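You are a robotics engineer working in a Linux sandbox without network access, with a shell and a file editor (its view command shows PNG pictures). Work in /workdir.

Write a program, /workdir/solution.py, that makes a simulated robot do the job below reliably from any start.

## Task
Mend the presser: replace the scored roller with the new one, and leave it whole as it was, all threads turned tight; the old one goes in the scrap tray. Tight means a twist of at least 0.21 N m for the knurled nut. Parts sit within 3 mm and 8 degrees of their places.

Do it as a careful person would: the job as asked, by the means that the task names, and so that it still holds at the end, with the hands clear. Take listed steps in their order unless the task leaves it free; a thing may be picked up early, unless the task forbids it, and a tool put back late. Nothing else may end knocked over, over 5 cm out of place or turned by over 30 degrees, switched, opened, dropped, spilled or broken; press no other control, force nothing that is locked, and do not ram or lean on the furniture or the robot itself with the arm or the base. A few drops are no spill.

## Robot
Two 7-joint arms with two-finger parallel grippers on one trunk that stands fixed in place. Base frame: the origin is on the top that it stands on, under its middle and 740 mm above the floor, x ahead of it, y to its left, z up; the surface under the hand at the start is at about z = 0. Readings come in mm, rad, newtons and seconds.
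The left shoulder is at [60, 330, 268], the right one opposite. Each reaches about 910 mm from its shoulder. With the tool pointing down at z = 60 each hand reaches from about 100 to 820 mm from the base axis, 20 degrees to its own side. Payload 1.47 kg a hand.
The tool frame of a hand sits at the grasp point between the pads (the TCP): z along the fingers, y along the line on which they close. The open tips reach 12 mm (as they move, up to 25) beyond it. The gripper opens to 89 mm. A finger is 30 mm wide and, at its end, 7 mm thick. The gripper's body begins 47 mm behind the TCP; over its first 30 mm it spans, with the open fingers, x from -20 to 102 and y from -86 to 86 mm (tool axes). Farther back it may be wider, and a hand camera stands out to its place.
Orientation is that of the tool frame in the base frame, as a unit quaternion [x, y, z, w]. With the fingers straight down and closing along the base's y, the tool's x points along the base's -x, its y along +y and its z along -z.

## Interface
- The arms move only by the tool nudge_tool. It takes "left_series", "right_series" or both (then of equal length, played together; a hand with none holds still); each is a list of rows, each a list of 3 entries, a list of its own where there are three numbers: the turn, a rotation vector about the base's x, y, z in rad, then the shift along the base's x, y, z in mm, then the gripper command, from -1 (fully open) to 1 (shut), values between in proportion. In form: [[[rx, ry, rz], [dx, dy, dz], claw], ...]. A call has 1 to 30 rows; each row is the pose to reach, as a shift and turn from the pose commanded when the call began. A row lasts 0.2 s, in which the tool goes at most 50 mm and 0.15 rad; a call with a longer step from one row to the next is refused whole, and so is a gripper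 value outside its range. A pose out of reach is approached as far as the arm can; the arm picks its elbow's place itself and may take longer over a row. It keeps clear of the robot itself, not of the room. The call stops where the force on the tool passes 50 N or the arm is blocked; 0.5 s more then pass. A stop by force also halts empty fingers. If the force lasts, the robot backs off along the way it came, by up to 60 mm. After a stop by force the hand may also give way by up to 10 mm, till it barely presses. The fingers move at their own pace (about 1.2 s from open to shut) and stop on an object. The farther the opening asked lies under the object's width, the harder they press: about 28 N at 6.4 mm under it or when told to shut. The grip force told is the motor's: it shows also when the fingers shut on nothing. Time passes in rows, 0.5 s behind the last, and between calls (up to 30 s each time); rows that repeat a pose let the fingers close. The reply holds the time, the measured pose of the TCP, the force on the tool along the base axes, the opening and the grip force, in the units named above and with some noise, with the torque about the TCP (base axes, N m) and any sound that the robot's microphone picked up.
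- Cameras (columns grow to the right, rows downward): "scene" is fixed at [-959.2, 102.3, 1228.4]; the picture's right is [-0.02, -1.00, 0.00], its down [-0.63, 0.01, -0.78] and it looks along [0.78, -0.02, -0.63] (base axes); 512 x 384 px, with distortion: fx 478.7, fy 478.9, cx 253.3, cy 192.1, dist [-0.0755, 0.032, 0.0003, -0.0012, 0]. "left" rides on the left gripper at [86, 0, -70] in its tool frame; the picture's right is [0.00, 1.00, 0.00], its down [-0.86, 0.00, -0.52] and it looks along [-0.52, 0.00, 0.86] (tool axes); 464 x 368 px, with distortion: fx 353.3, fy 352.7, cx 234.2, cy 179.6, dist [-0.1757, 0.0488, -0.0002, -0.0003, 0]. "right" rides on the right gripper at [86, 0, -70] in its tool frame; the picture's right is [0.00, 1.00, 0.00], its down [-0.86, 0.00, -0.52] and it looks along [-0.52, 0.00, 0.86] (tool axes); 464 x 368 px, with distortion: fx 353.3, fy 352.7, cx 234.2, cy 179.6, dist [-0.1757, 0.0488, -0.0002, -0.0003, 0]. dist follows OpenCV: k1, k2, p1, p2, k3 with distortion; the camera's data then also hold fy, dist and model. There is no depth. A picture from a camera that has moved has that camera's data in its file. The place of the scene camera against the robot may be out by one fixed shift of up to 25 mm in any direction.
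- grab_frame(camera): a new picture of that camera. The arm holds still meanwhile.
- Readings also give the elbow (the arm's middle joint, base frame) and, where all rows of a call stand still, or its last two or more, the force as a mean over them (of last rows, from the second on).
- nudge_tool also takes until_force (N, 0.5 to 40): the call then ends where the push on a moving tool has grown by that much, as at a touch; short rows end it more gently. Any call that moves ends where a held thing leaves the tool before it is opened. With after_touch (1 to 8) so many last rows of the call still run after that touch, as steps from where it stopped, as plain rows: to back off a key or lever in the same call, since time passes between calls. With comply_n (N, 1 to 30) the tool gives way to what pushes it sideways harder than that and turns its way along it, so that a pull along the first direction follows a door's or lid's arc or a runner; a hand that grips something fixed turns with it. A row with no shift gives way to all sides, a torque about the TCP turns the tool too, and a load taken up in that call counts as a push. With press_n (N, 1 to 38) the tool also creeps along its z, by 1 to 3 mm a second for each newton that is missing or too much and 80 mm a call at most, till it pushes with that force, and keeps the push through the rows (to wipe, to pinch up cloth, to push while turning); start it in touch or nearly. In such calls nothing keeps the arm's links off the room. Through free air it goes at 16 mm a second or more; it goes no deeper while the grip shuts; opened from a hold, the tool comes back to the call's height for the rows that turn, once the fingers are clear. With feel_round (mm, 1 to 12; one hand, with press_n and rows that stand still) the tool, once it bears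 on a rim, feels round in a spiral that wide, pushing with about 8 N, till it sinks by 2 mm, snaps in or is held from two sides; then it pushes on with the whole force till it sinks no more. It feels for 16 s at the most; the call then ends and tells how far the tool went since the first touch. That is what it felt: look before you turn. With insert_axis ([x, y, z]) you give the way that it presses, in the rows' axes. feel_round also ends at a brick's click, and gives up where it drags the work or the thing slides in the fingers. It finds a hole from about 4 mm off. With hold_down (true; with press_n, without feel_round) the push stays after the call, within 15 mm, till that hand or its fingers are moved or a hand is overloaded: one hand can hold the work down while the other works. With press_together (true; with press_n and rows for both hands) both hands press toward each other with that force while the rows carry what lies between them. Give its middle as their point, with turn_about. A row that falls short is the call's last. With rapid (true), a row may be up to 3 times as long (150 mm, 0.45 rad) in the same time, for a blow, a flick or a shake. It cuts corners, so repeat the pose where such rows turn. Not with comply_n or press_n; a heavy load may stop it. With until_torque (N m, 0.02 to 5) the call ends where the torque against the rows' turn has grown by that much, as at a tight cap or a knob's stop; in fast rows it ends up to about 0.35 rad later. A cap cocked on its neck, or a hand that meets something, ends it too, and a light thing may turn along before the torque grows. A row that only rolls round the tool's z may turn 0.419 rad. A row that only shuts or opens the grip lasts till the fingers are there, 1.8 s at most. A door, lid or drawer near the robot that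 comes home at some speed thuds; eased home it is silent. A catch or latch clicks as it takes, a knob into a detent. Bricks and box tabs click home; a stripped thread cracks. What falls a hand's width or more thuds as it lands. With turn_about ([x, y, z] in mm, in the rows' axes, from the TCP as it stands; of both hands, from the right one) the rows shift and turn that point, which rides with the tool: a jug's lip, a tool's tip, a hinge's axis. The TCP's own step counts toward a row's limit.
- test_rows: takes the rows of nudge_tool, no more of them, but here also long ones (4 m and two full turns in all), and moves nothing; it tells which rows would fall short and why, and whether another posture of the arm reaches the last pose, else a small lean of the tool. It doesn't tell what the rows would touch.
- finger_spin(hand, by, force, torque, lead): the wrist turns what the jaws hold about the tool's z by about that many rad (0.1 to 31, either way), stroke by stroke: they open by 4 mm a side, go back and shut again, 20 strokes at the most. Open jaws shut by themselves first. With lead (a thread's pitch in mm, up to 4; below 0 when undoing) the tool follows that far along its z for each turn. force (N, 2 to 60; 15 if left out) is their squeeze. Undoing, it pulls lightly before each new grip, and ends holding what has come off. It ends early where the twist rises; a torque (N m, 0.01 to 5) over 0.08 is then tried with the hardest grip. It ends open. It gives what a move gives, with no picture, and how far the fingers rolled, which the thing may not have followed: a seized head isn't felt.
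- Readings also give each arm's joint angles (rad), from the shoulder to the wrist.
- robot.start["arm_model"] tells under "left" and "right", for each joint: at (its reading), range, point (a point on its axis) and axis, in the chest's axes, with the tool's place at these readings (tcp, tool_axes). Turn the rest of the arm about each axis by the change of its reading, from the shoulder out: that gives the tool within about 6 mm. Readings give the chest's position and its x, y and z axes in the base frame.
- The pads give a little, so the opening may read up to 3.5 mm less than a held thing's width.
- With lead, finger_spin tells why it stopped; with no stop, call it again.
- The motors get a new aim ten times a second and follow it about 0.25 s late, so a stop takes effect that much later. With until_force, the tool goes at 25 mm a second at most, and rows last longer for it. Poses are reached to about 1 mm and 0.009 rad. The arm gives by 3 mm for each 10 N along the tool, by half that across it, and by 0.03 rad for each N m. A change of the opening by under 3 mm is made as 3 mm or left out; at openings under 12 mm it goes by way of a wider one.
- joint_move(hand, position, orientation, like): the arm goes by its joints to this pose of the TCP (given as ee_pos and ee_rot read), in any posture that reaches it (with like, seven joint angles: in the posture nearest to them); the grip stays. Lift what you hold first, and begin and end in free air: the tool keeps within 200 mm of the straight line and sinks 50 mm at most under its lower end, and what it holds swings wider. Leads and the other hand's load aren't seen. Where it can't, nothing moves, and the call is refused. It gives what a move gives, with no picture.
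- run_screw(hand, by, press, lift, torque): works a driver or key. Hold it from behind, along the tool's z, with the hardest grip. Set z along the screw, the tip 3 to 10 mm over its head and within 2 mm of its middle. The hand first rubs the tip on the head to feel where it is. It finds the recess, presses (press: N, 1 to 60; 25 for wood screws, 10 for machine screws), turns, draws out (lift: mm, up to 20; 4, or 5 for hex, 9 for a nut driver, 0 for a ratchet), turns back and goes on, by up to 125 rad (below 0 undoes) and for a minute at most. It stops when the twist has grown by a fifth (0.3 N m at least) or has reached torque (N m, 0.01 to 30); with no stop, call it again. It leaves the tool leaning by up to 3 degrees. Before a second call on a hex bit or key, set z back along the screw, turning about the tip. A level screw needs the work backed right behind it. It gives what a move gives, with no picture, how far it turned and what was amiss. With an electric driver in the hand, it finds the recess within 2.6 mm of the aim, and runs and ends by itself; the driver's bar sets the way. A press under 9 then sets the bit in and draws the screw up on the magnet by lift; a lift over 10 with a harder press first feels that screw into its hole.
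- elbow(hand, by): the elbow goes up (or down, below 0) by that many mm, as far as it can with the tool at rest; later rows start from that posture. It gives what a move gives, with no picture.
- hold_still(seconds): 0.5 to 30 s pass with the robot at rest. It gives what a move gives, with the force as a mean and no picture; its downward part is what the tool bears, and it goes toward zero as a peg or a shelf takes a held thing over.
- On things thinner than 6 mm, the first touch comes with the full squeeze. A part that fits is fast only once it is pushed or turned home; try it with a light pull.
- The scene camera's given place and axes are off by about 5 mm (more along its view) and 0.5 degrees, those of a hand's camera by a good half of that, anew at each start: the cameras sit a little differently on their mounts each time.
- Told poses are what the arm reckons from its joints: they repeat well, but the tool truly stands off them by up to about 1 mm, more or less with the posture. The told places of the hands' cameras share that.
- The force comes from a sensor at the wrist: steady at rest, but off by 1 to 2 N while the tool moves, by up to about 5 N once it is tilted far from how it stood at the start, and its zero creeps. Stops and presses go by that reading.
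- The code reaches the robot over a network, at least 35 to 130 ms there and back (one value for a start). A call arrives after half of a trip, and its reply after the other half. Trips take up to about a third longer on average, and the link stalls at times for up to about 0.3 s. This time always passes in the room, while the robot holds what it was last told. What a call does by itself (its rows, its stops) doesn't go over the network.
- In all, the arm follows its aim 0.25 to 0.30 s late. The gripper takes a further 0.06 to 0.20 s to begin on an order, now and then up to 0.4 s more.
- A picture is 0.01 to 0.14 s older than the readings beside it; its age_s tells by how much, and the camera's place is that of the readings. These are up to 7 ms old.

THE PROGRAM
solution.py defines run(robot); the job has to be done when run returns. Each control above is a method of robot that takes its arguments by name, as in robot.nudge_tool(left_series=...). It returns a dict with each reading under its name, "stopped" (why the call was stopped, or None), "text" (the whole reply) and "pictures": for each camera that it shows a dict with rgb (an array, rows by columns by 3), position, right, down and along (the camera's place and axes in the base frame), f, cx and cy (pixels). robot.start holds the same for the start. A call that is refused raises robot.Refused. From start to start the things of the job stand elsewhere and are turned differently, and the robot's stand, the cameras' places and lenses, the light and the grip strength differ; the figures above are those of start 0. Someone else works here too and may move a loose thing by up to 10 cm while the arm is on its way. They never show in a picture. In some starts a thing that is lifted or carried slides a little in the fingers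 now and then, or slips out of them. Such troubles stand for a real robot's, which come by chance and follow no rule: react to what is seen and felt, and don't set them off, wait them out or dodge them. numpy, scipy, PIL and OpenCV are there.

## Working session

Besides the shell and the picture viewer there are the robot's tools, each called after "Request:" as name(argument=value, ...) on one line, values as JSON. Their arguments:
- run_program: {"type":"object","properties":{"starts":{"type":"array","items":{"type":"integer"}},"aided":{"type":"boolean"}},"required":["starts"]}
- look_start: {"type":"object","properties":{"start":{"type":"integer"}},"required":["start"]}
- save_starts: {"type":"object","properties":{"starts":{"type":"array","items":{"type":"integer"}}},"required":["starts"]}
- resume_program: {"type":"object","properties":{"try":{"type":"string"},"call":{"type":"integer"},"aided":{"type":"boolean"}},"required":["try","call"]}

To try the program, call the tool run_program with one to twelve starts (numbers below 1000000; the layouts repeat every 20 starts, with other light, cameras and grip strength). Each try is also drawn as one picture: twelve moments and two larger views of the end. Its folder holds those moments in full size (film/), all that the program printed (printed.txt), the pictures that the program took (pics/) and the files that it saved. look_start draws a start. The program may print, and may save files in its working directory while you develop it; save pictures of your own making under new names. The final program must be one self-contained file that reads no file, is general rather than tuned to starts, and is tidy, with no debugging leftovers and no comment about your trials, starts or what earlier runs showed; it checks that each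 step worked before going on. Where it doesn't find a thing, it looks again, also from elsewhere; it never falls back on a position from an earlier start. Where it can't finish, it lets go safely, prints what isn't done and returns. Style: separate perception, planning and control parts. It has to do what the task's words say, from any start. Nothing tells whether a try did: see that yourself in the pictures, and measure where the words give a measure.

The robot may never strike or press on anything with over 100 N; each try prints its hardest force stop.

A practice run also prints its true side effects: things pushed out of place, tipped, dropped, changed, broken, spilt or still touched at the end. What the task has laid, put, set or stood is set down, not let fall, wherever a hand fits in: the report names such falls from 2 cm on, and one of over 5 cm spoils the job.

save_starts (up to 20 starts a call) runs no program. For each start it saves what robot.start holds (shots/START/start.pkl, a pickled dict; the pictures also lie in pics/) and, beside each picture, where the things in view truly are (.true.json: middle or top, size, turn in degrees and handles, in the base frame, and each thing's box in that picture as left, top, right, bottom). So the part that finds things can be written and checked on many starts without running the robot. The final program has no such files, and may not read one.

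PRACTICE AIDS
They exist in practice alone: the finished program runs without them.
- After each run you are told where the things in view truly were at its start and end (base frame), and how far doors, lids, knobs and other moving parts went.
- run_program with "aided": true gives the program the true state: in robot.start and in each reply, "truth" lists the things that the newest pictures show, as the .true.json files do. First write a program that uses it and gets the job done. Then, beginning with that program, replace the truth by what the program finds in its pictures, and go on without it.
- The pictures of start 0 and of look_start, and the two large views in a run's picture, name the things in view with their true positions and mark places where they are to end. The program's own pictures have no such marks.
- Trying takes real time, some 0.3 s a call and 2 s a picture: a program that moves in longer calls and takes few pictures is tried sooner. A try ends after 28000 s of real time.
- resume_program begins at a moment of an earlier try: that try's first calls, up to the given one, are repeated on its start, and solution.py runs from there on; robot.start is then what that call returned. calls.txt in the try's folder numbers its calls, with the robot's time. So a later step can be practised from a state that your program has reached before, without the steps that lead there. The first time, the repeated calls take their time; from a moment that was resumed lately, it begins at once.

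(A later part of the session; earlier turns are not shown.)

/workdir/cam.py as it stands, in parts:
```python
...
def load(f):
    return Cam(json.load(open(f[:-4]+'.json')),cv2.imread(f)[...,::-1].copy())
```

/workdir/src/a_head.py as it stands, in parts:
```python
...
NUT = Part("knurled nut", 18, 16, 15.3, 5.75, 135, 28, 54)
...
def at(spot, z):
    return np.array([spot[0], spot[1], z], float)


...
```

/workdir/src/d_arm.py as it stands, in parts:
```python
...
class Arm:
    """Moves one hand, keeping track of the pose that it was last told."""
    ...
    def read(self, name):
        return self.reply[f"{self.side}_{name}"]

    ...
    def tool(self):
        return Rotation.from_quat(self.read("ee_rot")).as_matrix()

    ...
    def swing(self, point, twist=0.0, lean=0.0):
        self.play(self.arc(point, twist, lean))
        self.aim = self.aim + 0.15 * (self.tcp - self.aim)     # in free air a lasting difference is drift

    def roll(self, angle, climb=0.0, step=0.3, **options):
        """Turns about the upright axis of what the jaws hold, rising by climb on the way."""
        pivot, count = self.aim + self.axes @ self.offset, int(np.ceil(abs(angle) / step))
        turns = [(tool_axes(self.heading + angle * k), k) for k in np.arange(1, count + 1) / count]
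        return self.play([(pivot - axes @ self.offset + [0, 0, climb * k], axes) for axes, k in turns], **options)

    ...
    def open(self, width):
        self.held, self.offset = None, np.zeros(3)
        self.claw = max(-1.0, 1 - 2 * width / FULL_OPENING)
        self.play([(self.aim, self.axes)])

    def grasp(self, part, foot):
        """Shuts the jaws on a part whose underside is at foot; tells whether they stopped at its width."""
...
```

```bash
cd /workdir && cat runs/016_start21/log.txt | cut -c1-260; echo ------; cat runs/016_start27/log.txt | cut -c1-260
```

```text
0 0s STEP finding the presser, the tray and the new roller
21 36s   > test_rows left None [left hand would fall short: row 9, 10, 11, 12 (row 9: the arm would meet the robot's body; short by 4.0 mm and 0.401 rad; another posture of the arm reaches the last pose)] None None 
22 36s   > test_rows left None [left hand would fall short: row 9, 10, 11 (row 9: the arm would meet the robot's body; short by 5.0 mm and 0.489 rad; another posture of the arm reaches the last pose)] None None 
33 36s twists left [-1.40 2.10]
45 36s   > test_rows right None [right hand would fall short: row 9, 10, 11 (row 9: the arm would meet the robot's body; short by 6.0 mm and 0.524 rad; another posture of the arm reaches the last pose)] None None 
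46 36s   > test_rows right None [right hand would fall short: row 9, 10, 11, 12 (row 9: the arm would meet the robot's body; short by 4.0 mm and 0.419 rad; another posture of the arm reaches the last pose)] None None 
46 36s twists right [-2.10 1.40]
68 64s cal left 7 [188.26 9.53] [0.99 0.96 0.67] [0.23 -0.17 -0.07] 0.48
93 98s cal right 7 [188.31 9.28] [0.70 1.05 -2.17] [-0.05 0.13 0.09] 0.19
93 98s STEP taking off the nut
100 111s undo 135.84 [-2.30 0.40 0.30] [0.11 0.12 -0.04] 31.70
104 125s undo 136.67 [-2.90 -0.50 0.10] [0.23 -0.03 -0.04] 31.70
108 138s undo 137.51 [-0.30 0.40 -1.20] [0.05 -0.07 -0.01] 31.40
112 151s undo 138.34 [-2.20 1.10 -0.10] [0.11 -0.04 -0.04] 32.00
116 165s undo 139.18 [0.70 0.80 -2.20] [0.14 -0.03 0.00] 30.40
120 180s undo 140.01 [-3.20 0.80 0.30] [0.12 0.01 -0.04] 32.00
124 193s undo 140.85 [-0.40 -0.70 0.70] [0.12 -0.02 0.01] 30.40
128 206s undo 141.68 [-3.30 0.00 1.50] [0.11 -0.06 -0.02] 32.00
134 221s undo 142.52 [-3.00 -0.10 0.30] [0.14 0.00 -0.03] 31.40
140 237s undo 143.36 [-1.70 1.30 -2.60] [0.14 0.03 0.00] 31.70
146 254s undo 144.00 [-0.10 -0.70 -0.70] [0.15 -0.04 -0.01] 31.70
152 261s     in hand knurled nut [0.60 -0.40 16.40] tilt 0 w 31.40
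155 273s down knurled nut True 0.26
158 277s STEP taking off the washer
166 289s   > test_rows right None [right hand would fall short: row 2, 3, 4, 5, 6, 7 (row 2: the arm would meet the other arm; short by 44.0 mm and 0.175 rad; another posture of the arm reaches the last pose)] None None 
170 292s     in hand retaining washer [1.10 -0.30 22.10] tilt 0 w 43.60
170 292s     now knurled nut [188.00 110.00 9.00] tilt 0 was [188.00 110.00 216.00]
173 303s down retaining washer True 0.40
176 308s STEP putting the scored roller in the scrap tray
180 314s stance scored roller left 0.00 27.21 [313.00 215.00 70.00]
188 334s stance scored roller left 0.00 27.21 [313.00 215.00 70.00]
192 340s     now retaining washer [289.00 70.00 4.00] tilt 0 was [289.00 70.00 213.00]
192 340s     in hand scored roller [-0.50 0.30 38.20] tilt 0 w 45.20
195 342s     in hand scored roller [-0.70 -0.00 37.50] tilt 0 w 45.20
196 347s down scored roller True 18.80
202 353s     now scored roller [310.00 212.00 39.00] tilt 0 was [309.00 212.00 113.00]
202 353s STEP fitting the new roller
203 353s   > test_rows left None [left hand would fall short: row 6, 7, 8, 9, 10 (row 6: the arm would meet the other arm; short by 34.0 mm and 0.035 rad; another posture of the arm reaches the last pose)] None None 
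204 353s   > test_rows left None [left hand would fall short: row 7, 8, 9, 10, 11 (row 7: the arm would meet the other arm; short by 27.0 mm and 0.122 rad; another posture of the arm reaches the last pose)] None None 
205 353s   > test_rows left None [left hand would fall short: row 6, 7, 8, 9, 10 (row 6: the arm would meet the other arm; short by 30.0 mm and 0.0 rad; another posture of the arm reaches the last pose)] None None 
206 353s   > test_rows left None [left hand would fall short: row 6, 7, 8, 9, 10 (row 6: the arm would meet the other arm; short by 34.0 mm and 0.017 rad; another posture of the arm reaches the last pose)] None None 
207 353s   > test_rows left None [left hand would fall short: row 6, 7, 8, 9, 10 (row 6: the arm would meet the other arm; short by 17.0 mm and 0.0 rad; another posture of the arm reaches the last pose)] None None 
208 353s   > test_rows left None [left hand would fall short: row 9, 10, 11, 12, 13 (row 9: the arm would meet the other arm; short by 24.0 mm and 0.14 rad; another posture of the arm reaches the last pose)] None None 
209 353s   > test_rows left None [left hand would fall short: row 8, 9, 10, 11, 12 (row 8: the arm would meet the other arm; short by 13.0 mm and 0.07 rad; another posture of the arm reaches the last pose)] None None 
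210 353s   > test_rows left None [left hand would fall short: row 9, 10, 11, 12, 13 (row 9: the arm would meet the other arm; short by 34.0 mm and 3.246 rad; another posture of the arm reaches the last pose)] None None 
211 353s   > test_rows left None [left hand would fall short: row 9, 10, 11, 12, 13, 14 (row 9: the arm would meet the robot's body; short by 2.0 mm and 0.209 rad; another posture of the arm reaches the last pose)] None None 
212 353s   > test_rows left None [left hand would fall short: row 6, 7, 8, 9, 10 (row 6: the arm would meet the other arm; short by 43.0 mm and 0.175 rad; another posture of the arm reaches the last pose)] None None 
213 353s   > test_rows left None [left hand would fall short: row 7, 8, 9, 10 (row 7: the arm would meet the other arm; short by 42.0 mm and 0.0 rad; another posture of the arm reaches the last pose)] None None 
214 353s   > test_rows left None [left hand would fall short: row 6, 7, 8, 9, 10 (row 6: the arm would meet the other arm; short by 4.0 mm and 0.0 rad; another posture of the arm reaches the last pose)] None None 
215 353s   > test_rows left None [left hand would fall short: row 7, 8, 9, 10 (row 7: the arm would meet the other arm; short by 40.0 mm and 0.0 rad; another posture of the arm reaches the last pose)] None None 
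216 353s   > test_rows left None [left hand would fall short: row 7, 8, 9, 10 (row 7: the arm would meet the other arm; short by 42.0 mm and 0.0 rad; another posture of the arm reaches the last pose)] None None 
217 353s   > test_rows left None [left hand would fall short: row 7, 8, 9, 10 (row 7: the arm would meet the other arm; short by 42.0 mm and 0.0 rad; another posture of the arm reaches the last pose)] None None 
218 353s   > test_rows left None [left hand would fall short: row 6, 7, 8, 9, 10 (row 6: the arm would meet the other arm; short by 25.0 mm and 0.035 rad; another posture of the arm reaches the last pose)] None None 
219 353s   > test_rows left None [left hand would fall short: row 6, 7, 8, 9, 10 (row 6: the arm would meet the other arm; short by 30.0 mm and 0.087 rad; no clear posture reaches the last pose from here; it does with the tool turned by [-0.105, -0.244, 0.0] r
223 359s stance new roller right 0.52 156.52 [117.10 -169.20 38.00]
227 365s see new roller 1.05 [-1.00 0.00]
231 372s see new roller 0.98 [0.00 0.00]
233 375s   > nudge_tool right stopped in row 6 (right hand): the arm was blocked (forearm on something outside); the commanded pose is now the measured one [the right forearm leant on something, up to 39 N] [117.90 -171.00 108.60] 79.90 
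234 377s   > nudge_tool right stopped in row 2 (right hand): the arm was blocked (forearm on something outside); the commanded pose is now the measured one [the right forearm leant on something, up to 60 N] [120.20 -175.00 116.30] 79.90 
------
0 0s STEP finding the presser, the tray and the new roller
21 37s   > test_rows left None [left hand would fall short: row 9, 10, 11, 12 (row 9: the arm would meet the robot's body; short by 4.0 mm and 0.384 rad; another posture of the arm reaches the last pose)] None None 
22 37s   > test_rows left None [left hand would fall short: row 9, 10, 11 (row 9: the arm would meet the robot's body; short by 5.0 mm and 0.489 rad; another posture of the arm reaches the last pose)] None None 
33 37s twists left [-1.40 2.10]
45 37s   > test_rows right None [right hand would fall short: row 9, 10, 11 (row 9: the arm would meet the robot's body; short by 7.0 mm and 0.541 rad; another posture of the arm reaches the last pose)] None None 
46 37s   > test_rows right None [right hand would fall short: row 9, 10, 11, 12 (row 9: the arm would meet the robot's body; short by 4.0 mm and 0.436 rad; another posture of the arm reaches the last pose)] None None 
46 37s twists right [-2.10 1.40]
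68 64s cal left 7 [187.87 9.98] [1.96 -0.35 3.59] [0.17 -0.07 -0.02] 0.41
93 98s cal right 7 [187.49 10.43] [-0.91 0.99 2.85] [0.07 -0.30 -0.19] 0.52
93 98s STEP taking off the nut
100 111s undo 135.84 [-0.50 -1.40 1.80] [-0.03 -0.04 0.04] 31.50
104 124s undo 136.67 [-1.00 -1.60 1.60] [0.10 -0.05 -0.01] 31.50
108 138s undo 137.51 [-0.80 -0.80 0.50] [-0.03 0.04 -0.03] 31.30
112 151s undo 138.34 [0.40 0.00 0.20] [-0.02 0.01 0.00] 32.00
116 165s undo 139.18 [0.40 0.70 -0.30] [-0.03 0.02 0.01] 30.40
120 180s undo 140.01 [0.60 1.00 -0.60] [-0.02 0.04 0.05] 32.00
124 194s undo 140.85 [0.20 0.00 0.40] [-0.02 0.00 -0.02] 30.40
128 208s undo 141.68 [0.90 1.50 -2.90] [0.02 0.00 0.04] 32.00
134 224s undo 142.52 [0.10 -0.10 0.20] [-0.03 0.00 -0.02] 31.30
140 239s undo 143.36 [0.80 0.00 0.30] [-0.02 0.02 -0.03] 31.50
146 254s undo 144.00 [0.00 0.30 -1.00] [-0.02 0.03 0.01] 31.50
152 262s     in hand knurled nut [-0.40 0.60 17.30] tilt 0 w 31.50
155 273s down knurled nut True 0.66
158 278s STEP taking off the washer
166 290s   > test_rows right None [right hand would fall short: row 2, 3, 4, 5, 6, 7 (row 2: the arm would meet the other arm; short by 44.0 mm and 0.175 rad; another posture of the arm reaches the last pose)] None None 
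167 290s   > test_rows right None [right hand would fall short: row 4, 5, 6, 7, 8 (row 4: the arm would meet the other arm; short by 35.0 mm and 0.0 rad; another posture of the arm reaches the last pose)] None None 
168 290s   > test_rows right None [right hand would fall short: row 2, 3, 4, 5, 6, 7 (row 2: the arm would meet the other arm; short by 29.0 mm and 0.017 rad; another posture of the arm reaches the last pose)] None None 
169 290s   > test_rows right None [right hand would fall short: row 2, 3, 4, 5, 6, 7, 8 (row 2: the arm would meet the other arm; short by 12.0 mm and 0.052 rad; another posture of the arm reaches the last pose)] None None 
173 294s     in hand retaining washer [0.40 0.20 21.80] tilt 0 w 43.70
173 294s     now knurled nut [188.00 109.00 9.00] tilt 0 was [188.00 109.00 216.00]
176 305s down retaining washer True 0.10
179 310s STEP putting the scored roller in the scrap tray
183 316s stance scored roller left 0.00 27.03 [355.00 107.00 70.00]
191 335s stance scored roller left 0.00 27.03 [355.00 107.00 70.00]
195 340s     now retaining washer [428.00 -150.00 4.00] tilt 0 was [428.00 -150.00 213.00]
195 340s     in hand scored roller [-0.60 -0.20 18.70] tilt 1 w 52.40
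198 343s     in hand scored roller [-0.20 -0.60 18.70] tilt 1 w 52.40
200 349s down scored roller True 0.20
206 356s     now scored roller [355.00 104.00 39.00] tilt 0 was [355.00 104.00 132.00]
206 356s STEP fitting the new roller
207 356s   > test_rows left None [left hand would fall short: row 5, 6, 7, 8, 9 (row 5: the arm would meet the other arm; short by 56.0 mm and 0.017 rad; another posture of the arm reaches the last pose)] None None 
208 356s   > test_rows left None [left hand would fall short: row 5, 6, 7, 8, 9 (row 5: the arm would meet the other arm; short by 54.0 mm and 0.035 rad; another posture of the arm reaches the last pose)] None None 
209 356s   > test_rows left None [left hand would fall short: row 5, 6, 7, 8, 9 (row 5: the arm would meet the other arm; short by 70.0 mm and 0.262 rad; another posture of the arm reaches the last pose)] None None 
210 356s   > test_rows left None [left hand would fall short: row 5, 6, 7, 8, 9 (row 5: the arm would meet the other arm; short by 46.0 mm and 0.07 rad; another posture of the arm reaches the last pose)] None None 
211 356s   > test_rows left None [left hand would fall short: row 6, 7, 8, 9, 10 (row 6: the arm would meet the other arm; short by 71.0 mm and 0.332 rad; another posture of the arm reaches the last pose)] None None 
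212 356s   > test_rows left None [left hand would fall short: row 6, 7, 8, 9, 10 (row 6: the arm would meet the other arm; short by 25.0 mm and 0.122 rad; another posture of the arm reaches the last pose)] None None 
213 356s   > test_rows left None [left hand would fall short: row 5, 6, 7, 8, 9 (row 5: the arm would meet the other arm; short by 35.0 mm and 0.07 rad; another posture of the arm reaches the last pose)] None None 
214 356s   > test_rows left None [left hand would fall short: row 7, 8, 9, 10, 11 (row 7: the arm would meet the other arm; short by 36.0 mm and 0.209 rad; another posture of the arm reaches the last pose)] None None 
215 356s   > test_rows left None [left hand would fall short: row 8, 9, 10, 11, 12 (row 8: the arm would meet the other arm; short by 44.0 mm and 0.262 rad; another posture of the arm reaches the last pose)] None None 
216 356s   > test_rows left None [left hand would fall short: row 5, 6, 7, 8, 9 (row 5: the arm would meet the other arm; short by 17.0 mm and 0.035 rad; another posture of the arm reaches the last pose)] None None 
217 356s   > test_rows left None [left hand would fall short: row 5, 6, 7, 8, 9 (row 5: the arm would meet the other arm; short by 51.0 mm and 0.017 rad; another posture of the arm reaches the last pose)] None None 
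218 356s   > test_rows left None [left hand would fall short: row 5, 6, 7, 8, 9 (row 5: the arm would meet the other arm; short by 8.0 mm and 0.035 rad; another posture of the arm reaches the last pose)] None None 
219 356s   > test_rows left None [left hand would fall short: row 5, 6, 7, 8, 9 (row 5: the arm would meet the other arm; short by 43.0 mm and 0.087 rad; another posture of the arm reaches the last pose)] None None 
220 356s   > test_rows left None [left hand would fall short: row 8, 9, 10, 11, 12 (row 8: the arm would meet the other arm; short by 51.0 mm and 0.332 rad; another posture of the arm reaches the last pose)] None None 
221 356s   > test_rows left None [left hand would fall short: row 5, 6, 7, 8, 9 (row 5: the arm would meet the other arm; short by 26.0 mm and 0.035 rad; another posture of the arm reaches the last pose)] None None 
222 356s   > test_rows left None [left hand would fall short: row 8, 9, 10, 11, 12, 13 (row 8: the arm would meet the other arm; short by 7.0 mm and 0.052 rad; another posture of the arm reaches the last pose)] None None 
223 356s   > test_rows left None [left hand would fall short: row 5, 6, 7, 8, 9 (row 5: the arm would meet the other arm; short by 11.0 mm and 0.035 rad; another posture of the arm reaches the last pose)] None None 
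224 356s   > test_rows left None [left hand would fall short: row 9, 10, 11, 12, 13, 14 (row 9: the arm would meet the robot's body; short by 2.0 mm and 0.209 rad; another posture of the arm reaches the last pose)] None None 
225 356s   > test_rows left None [left hand would fall short: row 5, 6, 7, 8, 9 (row 5: the arm would meet the other arm; short by 67.0 mm and 0.209 rad; another posture of the arm reaches the last pose)] None None 
226 356s   > test_rows left None [left hand would fall short: row 5, 6, 7, 8, 9 (row 5: the arm would meet the other arm; short by 57.0 mm and 0.157 rad; another posture of the arm reaches the last pose)] None None 
227 356s   > test_rows left None [left hand would fall short: row 5, 6, 7, 8, 9 (row 5: the arm would meet the other arm; short by 6.0 mm and 0.0 rad; another posture of the arm reaches the last pose)] None None 
231 362s stance new roller right -1.31 126.26 [55.50 -142.70 38.00]
235 368s see new roller 1.06 [3.00 -1.00]
239 375s see new roller 1.01 [0.00 0.00]
241 378s   > nudge_tool right stopped in row 1 (right hand): the arm was blocked; the commanded pose is now the measured one [the right forearm leant on something, up to 37 N] [59.20 -145.30 128.40] 80.00 
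242 379s   > nudge_tool right stopped in row 3 (right hand): the arm was blocked (forearm on something outside); the commanded pose is now the measured one [the right forearm leant on something, up to 48 N] [61.50 -146.60 140.90] 80.00 
```

```bash
cd /workdir && cat runs/016_start23/log.txt | cut -c1-260; echo ------; cat runs/016_start32/log.txt | cut -c1-260; ls runs/016_start23
```

```text
0 0s STEP finding the presser, the tray and the new roller
21 37s   > test_rows left None [left hand would fall short: row 9, 10, 11, 12 (row 9: the arm would meet the robot's body; short by 4.0 mm and 0.384 rad; another posture of the arm reaches the last pose)] None None 
22 37s   > test_rows left None [left hand would fall short: row 9, 10, 11 (row 9: the arm would meet the robot's body; short by 5.0 mm and 0.489 rad; another posture of the arm reaches the last pose)] None None 
33 37s twists left [-1.40 2.10]
45 37s   > test_rows right None [right hand would fall short: row 9, 10, 11 (row 9: the arm would meet the robot's body; short by 6.0 mm and 0.524 rad; another posture of the arm reaches the last pose)] None None 
46 37s   > test_rows right None [right hand would fall short: row 9, 10, 11, 12 (row 9: the arm would meet the robot's body; short by 4.0 mm and 0.419 rad; another posture of the arm reaches the last pose)] None None 
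46 37s twists right [-2.10 1.40]
68 67s cal left 7 [188.28 10.13] [1.31 0.86 1.66] [0.14 -0.07 -0.02] 0.43
93 102s cal right 7 [188.08 10.15] [1.27 -1.42 -0.84] [-0.11 -0.16 -0.06] 0.43
93 102s STEP taking off the nut
100 115s undo 135.84 [-0.60 -1.40 1.40] [0.00 -0.09 -0.04] 31.60
104 129s undo 136.67 [-0.50 0.30 -1.50] [-0.13 -0.05 0.02] 31.60
108 143s undo 137.51 [0.50 1.60 -2.30] [0.02 -0.02 0.03] 31.20
112 157s undo 138.34 [-0.50 0.20 0.10] [-0.05 -0.04 -0.03] 31.60
116 171s undo 139.18 [0.20 1.00 -0.40] [-0.08 -0.02 0.04] 30.80
120 185s undo 140.01 [-0.30 0.40 0.40] [-0.05 -0.02 0.00] 32.00
124 199s undo 140.85 [0.40 1.90 -2.70] [-0.02 -0.03 0.03] 30.40
128 214s undo 141.68 [0.20 1.10 -0.40] [-0.09 -0.03 0.02] 32.00
134 231s undo 142.52 [0.70 2.30 -2.80] [-0.07 -0.02 0.03] 31.20
140 247s undo 143.36 [0.00 0.20 -0.10] [-0.05 -0.03 -0.01] 31.60
146 262s undo 144.00 [-0.80 0.40 -1.00] [-0.08 0.00 -0.01] 31.60
149 266s   > test_rows right None [right hand would fall short: row 3, 4, 5, 6, 7, 8 (row 3: the arm would meet the other arm; short by 4.0 mm and 0.035 rad; another posture of the arm reaches the last pose)] None None 
150 266s   > test_rows right None [right hand would fall short: row 3, 4, 5, 6, 7, 8 (row 3: the arm would meet the other arm; short by 62.0 mm and 0.349 rad; another posture of the arm reaches the last pose)] None None 
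154 271s     in hand knurled nut [-0.40 -0.10 16.50] tilt 0 w 31.60
157 282s down knurled nut True 0.36
160 287s STEP taking off the washer
168 299s   > test_rows right None [right hand would fall short: row 3, 4, 5, 6, 7 (row 3: the arm would meet the other arm; short by 39.0 mm and 0.0 rad; another posture of the arm reaches the last pose)] None None 
169 299s   > test_rows right None [right hand would fall short: row 2, 3, 4, 5, 6, 7 (row 2: the arm would meet the other arm; short by 42.0 mm and 0.175 rad; another posture of the arm reaches the last pose)] None None 
170 299s   > test_rows right None [right hand would fall short: row 3, 4, 5, 6, 7, 8 (row 3: the arm would meet the other arm; short by 44.0 mm and 0.052 rad; no clear posture reaches the last pose from here; it does with the tool turned by [0.209, 0.175, 0.0]
174 303s     in hand retaining washer [-0.10 0.20 22.10] tilt 0 w 43.70
174 303s     now knurled nut [328.00 51.00 9.00] tilt 0 was [328.00 50.00 216.00]
177 315s down retaining washer True 0.40
180 320s STEP putting the scored roller in the scrap tray
181 320s stance scored roller right 0.00 28.40 [247.00 221.00 70.00]
189 338s stance scored roller right 0.00 28.40 [247.00 221.00 70.00]
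193 343s     now retaining washer [448.00 -90.00 4.00] tilt 0 was [448.00 -90.00 213.00]
193 343s     in hand scored roller [-0.00 0.10 18.90] tilt 0 w 52.60
196 347s     in hand scored roller [-0.70 0.20 18.90] tilt 0 w 52.60
198 354s down scored roller True 0.10
204 361s     now scored roller [250.00 218.00 39.00] tilt 0 was [250.00 217.00 131.00]
204 361s STEP fitting the new roller
208 368s   > test_rows left None [left hand would fall short: row 10, 11, 12, 13, 14 (row 10: the arm would meet the other arm; short by 28.0 mm and 0.07 rad; another posture of the arm reaches the last pose)] None None 
209 368s   > test_rows left None [left hand would fall short: row 10, 11, 12, 13, 14 (row 10: the arm would meet the other arm; short by 14.0 mm and 0.035 rad; another posture of the arm reaches the last pose)] None None 
210 368s   > test_rows left None [left hand would fall short: row 10, 11, 12, 13, 14 (row 10: the arm would meet the other arm; short by 32.0 mm and 0.087 rad; another posture of the arm reaches the last pose)] None None 
211 368s   > test_rows left None [left hand would fall short: row 11, 12, 13, 14 (row 11: the arm would meet the other arm; short by 35.0 mm and 0.0 rad; another posture of the arm reaches the last pose)] None None 
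212 368s stance new roller left 0.79 24.55 [35.10 -100.20 38.00]
216 377s see new roller 0.96 [5.00 -1.00]
220 384s see new roller 0.92 [0.00 0.00]
224 389s see new roller 0.91 [0.00 0.00]
232 402s     in hand roller [-1.10 -0.00 2.80] tilt 0 w 57.70
235 411s roller True 66.20 [0.06 -0.34] [188.60 9.50 104.00]
238 413s     in hand roller [-0.80 0.10 2.70] tilt 0 w 57.70
242 418s     now roller [188.00 10.00 91.00] tilt 0 was [188.00 10.00 103.00]
243 419s STEP refitting the washer
247 425s stance retaining washer right 0.00 1.53 [448.08 -89.85 25.50]
251 432s see retaining washer 1.06 [0.00 1.00]
256 442s see retaining washer 1.06 [0.00 0.00]
260 447s see retaining washer 1.07 [0.00 0.00]
269 459s     in hand retaining washer [-0.20 0.50 21.20] tilt 0 w 43.70
269 459s hold 1.04 2.16 0.92 [-0.73 0.01 17.60] 25.60
271 465s washer True 126.30 [-0.15 -0.10]
273 466s     in hand retaining washer [0.00 -0.40 20.90] tilt 0 w 43.70
278 472s STEP starting the nut
279 472s stance knurled nut right 0.52 3.96 [328.08 50.15 28.00]
283 476s see knurled nut 1.05 [0.00 1.00]
288 486s see knurled nut 1.03 [0.00 0.00]
292 491s see knurled nut 1.03 [0.00 -1.00]
301 504s     in hand knurled nut [0.10 -0.60 18.20] tilt 0 w 32.00
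301 504s hold 1.03 0.34 0.86 [0.38 -0.28 9.60] 27.60
303 507s nut True 144.00 [0.06 -0.20]
304 513s turned 142.90 [0.08 0.34] [-1.20 -0.30 3.10] [-0.14 -0.02 0.03]
308 516s     in hand knurled nut [0.70 0.20 18.50] tilt 0 w 32.00
308 516s hold 0.84 1.27 0.54 [1.03 -0.07 9.60] 27.60
308 516s on thread [0.33 -0.30]
308 516s STEP tightening the nut
312 531s screw 143.16 False -2.10 [0.10 -2.80 0.90] [-0.02 -0.08 0.03]
316 546s screw 142.33 False -2.10 [-3.00 -0.20 1.10] [-0.05 -0.04 0.02]
320 561s screw 141.49 False -2.10 [-0.70 -3.10 1.70] [-0.07 -0.11 0.03]
324 576s screw 140.66 False -2.10 [-3.90 -1.70 1.30] [-0.03 -0.13 0.03]
328 590s screw 139.82 False -2.10 [-0.40 -2.80 1.30] [-0.09 -0.07 0.02]
332 605s screw 138.99 False -2.10 [-0.30 0.70 0.80] [-0.16 -0.04 0.03]
336 620s screw 138.15 False -2.10 [-0.20 1.20 0.10] [-0.16 -0.02 0.00]
340 635s screw 137.32 False -2.10 [0.80 3.20 0.00] [-0.21 0.16 0.02]
344 650s screw 136.48 False -2.10 [0.90 2.90 0.20] [-0.21 0.03 0.03]
348 664s   > nudge_tool right stopped in row 23 (right hand): the torque grew by the amount asked; the commanded pose is now the measured one [] [188.60 9.80 163.60] 30.40 
348 664s screw 135.64 True -1.56 [0.40 -0.40 0.30] [0.02 0.07 -0.19]
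352 678s tight False -1.20 [-0.12 -0.06 0.01]
356 685s   > nudge_tool right stopped in row 2 (right hand): the torque grew by the amount asked; the commanded pose is now the measured one [] [188.00 10.00 163.00] 30.40 
356 685s tight True 0.00 [-0.03 0.16 -0.08]
360 688s     now knurled nut [188.00 10.00 144.00] tilt 0 was [188.00 10.00 152.00]
------
0 0s STEP finding the presser, the tray and the new roller
21 37s   > test_rows left None [left hand would fall short: row 9, 10, 11 (row 9: the arm would meet the robot's body; short by 3.0 mm and 0.506 rad; another posture of the arm reaches the last pose)] None None 
33 37s twists left [-1.75 2.10]
34 37s   > test_rows right None [right hand would fall short: row 13 (row 13: the arm would meet the other arm; short by 27.0 mm and 0.0 rad; no clear posture reaches the last pose from here; it does with the tool turned by [-0.192, 0.175, 0.0] rad about the b
38 37s   > test_rows right None [right hand would fall short: row 11, 12, 13 (row 11: the arm would meet the other arm; short by 10.0 mm and 0.017 rad; no clear posture reaches the last pose from here; it does with the tool turned by [-0.262, 0.035, 0.0] rad a
39 37s   > test_rows right None [right hand would fall short: row 11, 12, 13 (row 11: the arm would meet the other arm; short by 17.0 mm and 0.017 rad; no clear posture reaches the last pose from here; it does with the tool turned by [0.279, 0.436, 0.0] rad ab
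40 37s   > test_rows right None [right hand would fall short: row 11, 12, 13 (row 11: the arm would meet the other arm; short by 13.0 mm and 0.017 rad; no clear posture reaches the last pose from here; it does with the tool turned by [0.227, 0.14, 0.0] rad abo
42 37s   > test_rows right None [right hand would fall short: row 12, 13 (row 12: the arm would meet the other arm; short by 36.0 mm and 0.0 rad; no clear posture reaches the last pose from here; it does with the tool turned by [-0.122, 0.227, 0.0] rad about t
43 37s   > test_rows right None [right hand would fall short: row 11, 12, 13 (row 11: the arm would meet the other arm; short by 20.0 mm and 0.052 rad; no clear posture reaches the last pose from here; it does with the tool turned by [-0.017, 0.524, 0.0] rad a
44 37s   > test_rows right None [right hand would fall short: row 11, 12, 13 (row 11: the arm would meet the other arm; short by 24.0 mm and 0.07 rad; no clear posture reaches the last pose from here; it does with the tool turned by [0.192, 0.489, 0.0] rad abo
45 37s   > test_rows right None [right hand would fall short: row 10, 11, 12, 13 (row 10: the arm would meet the robot's body; short by 14.0 mm and 0.96 rad; no clear posture reaches the last pose from here; it does with the tool turned by [0.192, 0.175, 0.0] 
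46 37s   > test_rows right None [right hand would fall short: row 10, 11, 12, 13 (row 10: the arm would meet the robot's body; short by 9.0 mm and 0.663 rad; another posture of the arm reaches the last pose)] None None 
46 37s twists right [-1.75 -1.05]
68 67s cal left 7 [175.92 189.76] [-0.91 1.87 8.68] [0.25 -0.02 -0.03] 0.38
68 67s STEP taking off the nut
75 81s undo 135.92 [-0.30 -0.50 -0.20] [0.00 0.00 -0.01] 31.50
79 97s undo 136.84 [0.50 -1.20 -3.30] [-0.04 -0.09 -0.03] 30.90
83 112s undo 137.76 [0.20 0.30 -0.20] [0.02 0.01 0.03] 30.30
87 127s undo 138.68 [1.00 -1.60 -4.00] [-0.03 -0.05 0.04] 30.30
91 143s undo 139.60 [0.30 -0.50 -3.20] [-0.03 0.03 0.03] 30.30
95 157s undo 140.51 [-0.40 0.60 -0.20] [-0.03 0.01 0.03] 30.30
99 172s undo 141.43 [0.20 -1.20 -3.30] [-0.02 0.00 0.04] 30.30
105 191s undo 142.35 [0.40 -1.20 -3.70] [-0.02 0.04 0.04] 30.90
111 208s undo 143.27 [-2.90 -2.50 -1.30] [0.00 0.02 -0.03] 31.20
117 225s undo 144.00 [-0.40 -0.10 -0.90] [-0.01 0.00 0.00] 31.50
123 234s     in hand knurled nut [-0.10 -0.50 16.30] tilt 0 w 31.50
126 246s down knurled nut True 0.47
129 250s STEP taking off the washer
140 267s     in hand retaining washer [0.50 -0.70 21.80] tilt 0 w 43.20
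140 267s     now knurled nut [236.00 49.00 9.00] tilt 0 was [236.00 50.00 216.00]
143 278s down retaining washer True 0.10
146 283s STEP putting the scored roller in the scrap tray
147 283s stance scored roller left 0.00 30.45 [256.00 479.00 70.00]
155 302s stance scored roller left 0.00 30.45 [256.00 479.00 70.00]
159 308s     now retaining washer [377.00 29.00 4.00] tilt 0 was [377.00 30.00 213.00]
159 308s     in hand scored roller [-0.20 0.10 20.30] tilt 0 w 51.60
162 311s     in hand scored roller [0.00 0.10 20.00] tilt 0 w 51.60
164 317s down scored roller True 0.30
170 324s     now scored roller [259.00 485.00 39.00] tilt 0 was [259.00 485.00 130.00]
170 324s STEP fitting the new roller
171 324s stance new roller left 0.00 1.84 [177.60 -72.80 38.00]
175 333s see new roller 0.97 [0.00 7.00]
179 340s see new roller 0.94 [0.00 0.00]
183 345s see new roller 0.86 [0.00 0.00]
191 357s     in hand roller [-0.40 -0.30 2.80] tilt 0 w 56.70
194 366s roller True 78.90 [-0.14 -0.01] [175.50 190.00 116.70]
197 368s     in hand roller [0.20 -0.30 2.80] tilt 1 w 56.70
201 373s     now roller [176.00 190.00 91.00] tilt 0 was [176.00 190.00 115.00]
202 374s STEP refitting the washer
203 374s stance retaining washer left 0.00 1.12 [375.92 29.76 25.50]
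207 379s see retaining washer 0.98 [0.00 -1.00]
212 390s see retaining washer 0.90 [1.00 0.00]
216 394s see retaining washer 0.89 [0.00 0.00]
225 407s     in hand retaining washer [-0.30 -0.10 22.50] tilt 0 w 43.20
225 407s hold 0.80 2.35 0.57 [-0.85 -0.19 18.60] 26.60
227 410s washer True 148.70 [-0.65 -0.27]
230 412s     in hand retaining washer [-0.00 -0.30 22.70] tilt 1 w 43.20
230 412s hold 0.76 2.74 0.45 [-0.54 -0.49 18.59] 26.60
232 418s washer True 126.50 [0.29 -0.15]
234 419s     in hand retaining washer [-0.40 -0.10 22.10] tilt 0 w 42.90
239 424s STEP starting the nut
240 424s stance knurled nut left 0.00 0.98 [235.92 49.76 28.00]
244 428s see knurled nut 1.01 [0.00 -1.00]
249 439s see knurled nut 0.90 [1.00 -1.00]
253 443s     now knurled nut [236.00 -24.00 9.00] tilt 0 was [236.00 49.00 9.00]
253 443s see knurled nut 0.95 [0.00 -74.00]
256 447s stance knurled nut left 0.00 0.96 [236.68 -24.84 28.00]
260 450s see knurled nut 1.01 [-1.00 1.00]
265 460s see knurled nut 0.89 [0.00 -1.00]
269 465s see knurled nut 0.79 [-1.00 1.00]
278 479s     in hand knurled nut [-0.10 0.00 19.10] tilt 0 w 32.10
278 479s hold 0.84 0.44 0.72 [-0.32 0.19 10.20] 28.20
280 483s nut True 143.80 [-0.25 -0.43]
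281 489s turned 143.10 [0.26 0.06] [2.40 2.70 0.70] [0.05 -0.12 0.04]
285 492s     in hand knurled nut [-0.30 0.20 19.30] tilt 0 w 32.10
285 492s hold 0.99 0.05 0.85 [-0.34 0.17 10.20] 28.20
285 492s on thread [0.29 0.05]
285 492s STEP tightening the nut
289 508s screw 143.08 False -1.75 [-0.10 0.00 0.20] [-0.02 -0.03 0.02]
293 524s screw 142.16 False -1.75 [0.00 -0.10 0.20] [-0.02 0.01 0.02]
297 541s screw 141.24 False -1.75 [-0.30 -0.10 0.10] [-0.05 0.00 0.02]
301 557s screw 140.32 False -1.75 [-0.30 0.50 0.10] [-0.03 -0.01 0.00]
305 573s screw 139.40 False -1.75 [0.20 0.30 0.30] [-0.03 0.04 -0.01]
309 589s screw 138.49 False -1.75 [-0.10 0.10 0.30] [-0.07 -0.01 0.03]
313 605s screw 137.57 False -1.75 [2.40 4.00 0.60] [0.04 0.05 0.04]
317 622s screw 136.65 False -1.75 [-0.10 0.60 0.40] [0.24 0.10 -0.02]
321 637s   > nudge_tool left stopped in row 25 (left hand): the torque grew by the amount asked; the commanded pose is now the measured one [] [176.40 190.20 163.10] 31.50 
321 637s screw 135.73 True -1.13 [-0.70 1.10 0.10] [0.00 -0.02 -0.03]
325 647s   > nudge_tool left stopped in row 9 (left hand): the torque grew by the amount asked; the commanded pose is now the measured one [] [176.00 189.70 162.50] 30.30 
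325 647s tight True -0.32 [-0.18 0.08 -0.30]
329 654s   > nudge_tool left stopped in row 11 (left hand): the torque grew by the amount asked; the commanded pose is now the measured one [] [176.20 189.60 162.60] 30.30 
329 654s tight True -0.34 [0.10 -0.07 -0.35]
333 658s     now knurled nut [176.00 190.00 144.00] tilt 0 was [176.00 190.00 152.00]
calls.txt
film
film.png
log.txt
pics
printed.txt
shots.pkl
solution.py
```

View /workdir/runs/016_start21/film.png

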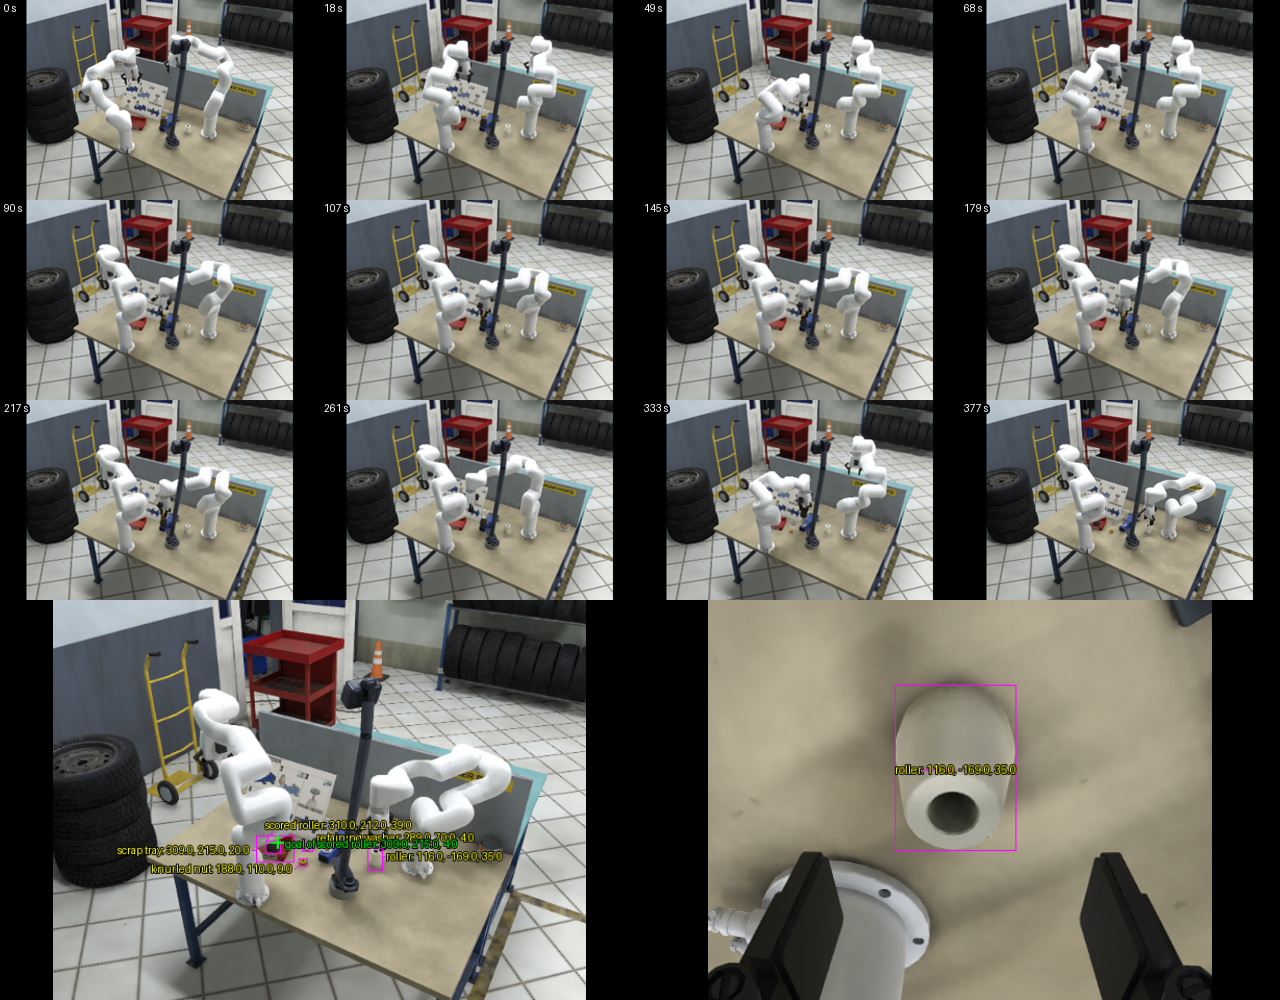

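```bash
cd /workdir && cat dev.py sh.py; tail -25 runs/016_start21/calls.txt | cut -c1-220; python - <<'E'
import pickle,numpy as np
np.set_printoptions(precision=2,suppress=True)
for r in ('016_start21','016_start27'):
    S=pickle.load(open(f'runs/{r}/shots.pkl','rb'))
    for d in S[-3:]: print(d['n'],d['side'],d['pos'],d['q'])
s=pickle.load(open('shots/1/start.pkl','rb'))
print(s['arm_model']['right'])
E
```

```text
import pickle,glob,json,numpy as np,cv2,time
exec(''.join(open(f'/workdir/src/{n}.py').read() for n in ('a_head','b_see','c_plan')))
def tru(d,name):
    for t in d.get('truth') or []:
        if t['name']==name: return t
import sys,pickle,cv2,numpy as np
# sh.py RUN first last [cols scale]
S=pickle.load(open(f'runs/{sys.argv[1]}/shots.pkl','rb')); a,b=int(sys.argv[2]),int(sys.argv[3]); cols=int(sys.argv[4]) if len(sys.argv)>4 else 5; sc=float(sys.argv[5]) if len(sys.argv)>5 else .7
T=[]
for d in S:
    if a<=d['n']<=b:
        im=cv2.resize(cv2.imdecode(d['rgb'],1)[...,::-1],None,fx=sc,fy=sc,interpolation=cv2.INTER_AREA)
        cv2.putText(im,f"{d['n']} {d['side'][0]} {d['fn']} z{d['pos'][2]:.0f}",(3,14),0,.45,(0,255,255),1); T.append(im)
while len(T)%cols: T.append(np.zeros_like(T[0]))
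cv2.imwrite('pics/m.png',np.vstack([np.hstack(T[i:i+cols]) for i in range(0,len(T),cols)]))
210 353.9 s test_rows
211 353.9 s test_rows
212 354.0 s test_rows
213 354.0 s test_rows
214 354.1 s test_rows
215 354.1 s test_rows
216 354.2 s test_rows
217 354.2 s test_rows
218 354.3 s test_rows
219 354.4 s test_rows
220 355.2 s nudge_tool
221 356.8 s nudge_tool
222 359.1 s nudge_tool
223 359.1 s test_rows
224 360.1 s nudge_tool
225 364.2 s nudge_tool
226 365.2 s hold_still
227 365.3 s grab_frame
228 366.2 s nudge_tool
229 371.0 s nudge_tool
230 372.0 s hold_still
231 372.1 s grab_frame
232 373.0 s nudge_tool
233 375.2 s nudge_tool
234 376.9 s nudge_tool
202 left [309.8 211.5 299.7] [0.026, -0.747, 0.297, 2.433, 0.201, 1.436, -0.206]
227 right [ 116.9 -168.6  234.6] [0.934, -1.208, 0.195, 2.815, 0.182, 1.531, -0.761]
231 right [ 116.4 -168.9  130.4] [1.005, -1.218, 0.279, 3.114, 0.274, 1.246, -0.744]
206 left [354.7 104.1 299.9] [0.066, -0.421, 0.485, 2.192, 0.201, 1.332, -0.188]
235 right [  55.8 -143.1  234.7] [0.555, -1.436, 0.588, 2.74, 0.6, 1.77, 0.492]
239 right [  58.5 -143.6  129.8] [0.937, -1.292, 0.705, 3.044, 0.693, 1.365, 0.716]
{'at': [1.03865, -0.34191, -0.35221, 1.77343, -0.11711, 1.68896, -2.45079], 'range': [[-3.05433, 3.05433], [-2.02458, 2.05949], [-3.05433, 3.05433], [-0.05236, 3.15905], [-3.05433, 3.05433], [-1.65806, 3.10669], [-3.05433, 3.05433]], 'point': [[60.0, -330.0, 0.0], [60.0, -330.0, 0.0], [10.2, -414.6, 276.1], [49.3, -383.8, 292.6], [310.0, -179.8, 409.6], [310.0, -179.8, 409.6], [368.7, -131.3, 312.7]], 'axis': [[0.0, 0.0, 1.0], [-0.8617, 0.5075, 0.0], [-0.1701, -0.2889, 0.9421], [-0.6439, 0.7563, 0.1156], [0.765, 0.6331, 0.1186], [-0.6375, 0.7704, -0.0004], [0.0008, 0.0002, -1.0]], 'slides': [False, False, False, False, False, False, False],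 'tcp': [368.8, -131.3, 162.9], 'tool_axes': [[-1.0, -0.0005, -0.0008], [-0.0005, 1.0, 0.0002], [0.0008, 0.0002, -1.0]]}
```

```bash
cd /workdir && python - <<'E'
import pickle,cv2,numpy as np
T=[]
for r,ns in (('016_start23',(193,196,204,232,238,242,273,277,308,360)),('016_start32',(159,162,170,191,197,201,234,238,285,333))):
    S=pickle.load(open(f'runs/{r}/shots.pkl','rb'))
    for d in S:
        if d['n'] in ns:
            im=cv2.resize(cv2.imdecode(d['rgb'],1)[...,::-1],None,fx=.7,fy=.7,interpolation=cv2.INTER_AREA)
            cv2.putText(im,f"{d['n']} {d['side'][0]} {d['fn']} z{d['pos'][2]:.0f}",(3,14),0,.45,(0,255,255),1); T.append(im)
while len(T)%5: T.append(np.zeros_like(T[0]))
cv2.imwrite('pics/m.png',np.vstack([np.hstack(T[i:i+5]) for i in range(0,len(T),5)]))
E
```

```text
(no output)
```

View /workdir/pics/m.png

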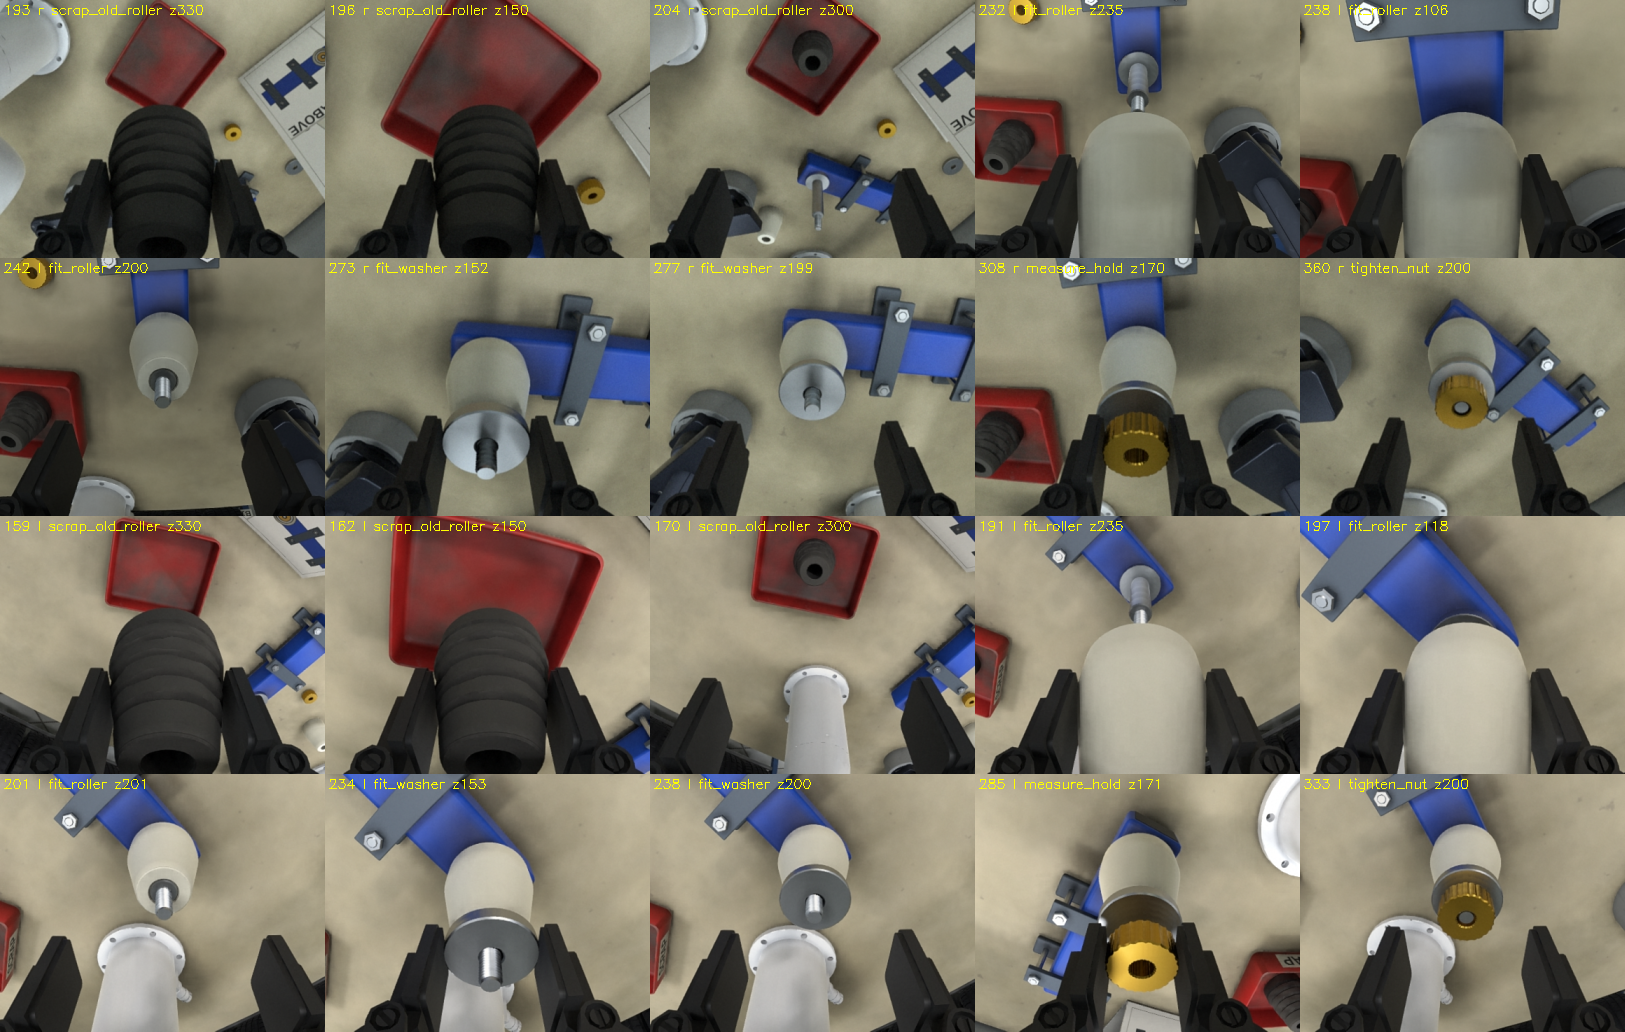

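```bash
cd /workdir && python - <<'E'
import pickle
S=pickle.load(open('runs/016_start23/shots.pkl','rb'))
for t in S[-1]['truth']: print(t)
E
tail -16 runs/016_start23/calls.txt; cat runs/016_start23/printed.txt; ls /workdir /workdir/runs
```

```text
{'name': 'roller', 'centre': [188.0, 10.0, 91.0], 'size': [58.0, 58.0, 70.0], 'yaw': 74.0, 'tilt': 0, 'foot_top_z': [56.0, 126.0]}
{'name': 'retaining washer', 'centre': [188.0, 10.0, 131.0], 'size': [44.0, 44.0, 8.0], 'yaw': -135.0, 'tilt': 0, 'foot_top_z': [127.0, 135.0]}
{'name': 'knurled nut', 'centre': [188.0, 10.0, 144.0], 'size': [32.0, 30.0, 18.0], 'yaw': -132.0, 'tilt': 0, 'foot_top_z': [135.0, 153.0]}
{'name': 'scored roller', 'centre': [250.0, 218.0, 39.0], 'size': [58.0, 58.0, 70.0], 'yaw': -113.0, 'tilt': 0, 'foot_top_z': [4.0, 74.0]}
{'name': 'scrap', 'top': [249.0, 219.0, 4.0], 'size': [144.0, 124.0], 'yaw': -143.0}
{'name': 'scrap tray', 'centre': [249.0, 219.0, 20.0], 'size': [150.0, 130.0, 40.0], 'yaw': -143.0, 'tilt': 0, 'foot_top_z': [0.0, 40.0]}
{'name': 'leaflet', 'centre': [589.0, 151.0, 133.0], 'size': [420.0, 193.0, 265.0], 'yaw': -155.0, 'tilt': 0, 'foot_top_z': [0.0, 265.0]}
348 663.6 s nudge_tool
349 664.9 s nudge_tool
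350 668.3 s nudge_tool
351 670.5 s nudge_tool
352 678.0 s nudge_tool
353 679.2 s nudge_tool
354 681.8 s nudge_tool
355 683.7 s nudge_tool
356 684.6 s nudge_tool
357 685.9 s nudge_tool
358 687.1 s nudge_tool
359 688.2 s hold_still
360 688.4 s grab_frame
361 690.0 s nudge_tool
362 691.8 s nudge_tool
363 695.3 s nudge_tool
/workdir:
build.sh
cam.py
dev.py
kin.py
lib0.py
lib1.py
mont.py
pics
runs
sh.py
shots
solution.py
src
start0
t1.py
t2.py
t3.py
t4.py

/workdir/runs:
002_start0
003_start0
004_start0
005_start0
006_start0
007_start0
008_start0
009_start0
010_start0
010_start1
010_start2
010_start3
010_start4
010_start5
010_start6
010_start7
010_start8
010_start9
011_start21
011_start32
012_start21
012_start32
013_start21
014_start21
015_start21
016_start21
016_start23
016_start27
016_start32
```

```bash
cd /workdir && python - <<'E'
import pickle
for r in ('016_start23','016_start32'):
    S=pickle.load(open(f'runs/{r}/shots.pkl','rb'))
    print(r,[(d['n'],t['yaw'],t['centre'][2]) for d in S for t in d['truth'] or [] if t['name']=='knurled nut' and (d['n']<30 or d['n']>275)])
E
cat src/a_head.py src/b_see.py src/c_plan.py src/d_arm.py > solution.py
cat >> solution.py <<'E'

def run(robot):
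    arm = Arm(robot, "right")
    axle = np.array([188.08, 10.15])
    def state(tag):
        o = robot.grab_frame(camera="right")
        t = [t for t in o["truth"] if t["name"] == "knurled nut"]
        print(tag, "head %.1f" % np.degrees(arm.heading), "meas %.1f" % np.degrees(np.arctan2(arm.tool[0,1], -arm.tool[1,1])), "nut", t and t[0]["yaw"], "tz", arm.read("ft_torque")[2], "w", arm.read("grip_width"), arm.read("grip_force"), (arm.reply["stopped"] or "")[:60])
    arm.claw = 1.0
    arm.reply = robot.hold_still(seconds=0.5)
    state("start")
    for k in range(2):
        arm.open(48); state("open")
        arm.swing(at(axle, 163), 0.25); state("back")
        arm.grasp(NUT, at(axle, 135)); arm.offset = np.zeros(3); state("grasp")
        for i in range(14):
            arm.roll(-0.06, 0, 0.03); state("turn")
            if abs(arm.read("ft_torque")[2]) > 0.5: break
    arm.open(54); state("end")
E
```

```text
016_start23 [(7, -135.0, 144.0), (10, -135.0, 144.0), (15, -135.0, 144.0), (18, -135.0, 144.0), (277, 173.0, 9.0), (283, 173.0, 9.0), (288, 173.0, 9.0), (292, 173.0, 9.0), (301, -122.0, 172.0), (308, 38.0, 152.0), (360, -132.0, 144.0)]
016_start32 [(7, -90.0, 144.0), (10, -90.0, 144.0), (15, -90.0, 144.0), (18, -90.0, 144.0), (278, -56.0, 172.0), (285, 84.0, 152.0), (333, -61.0, 144.0)]
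```

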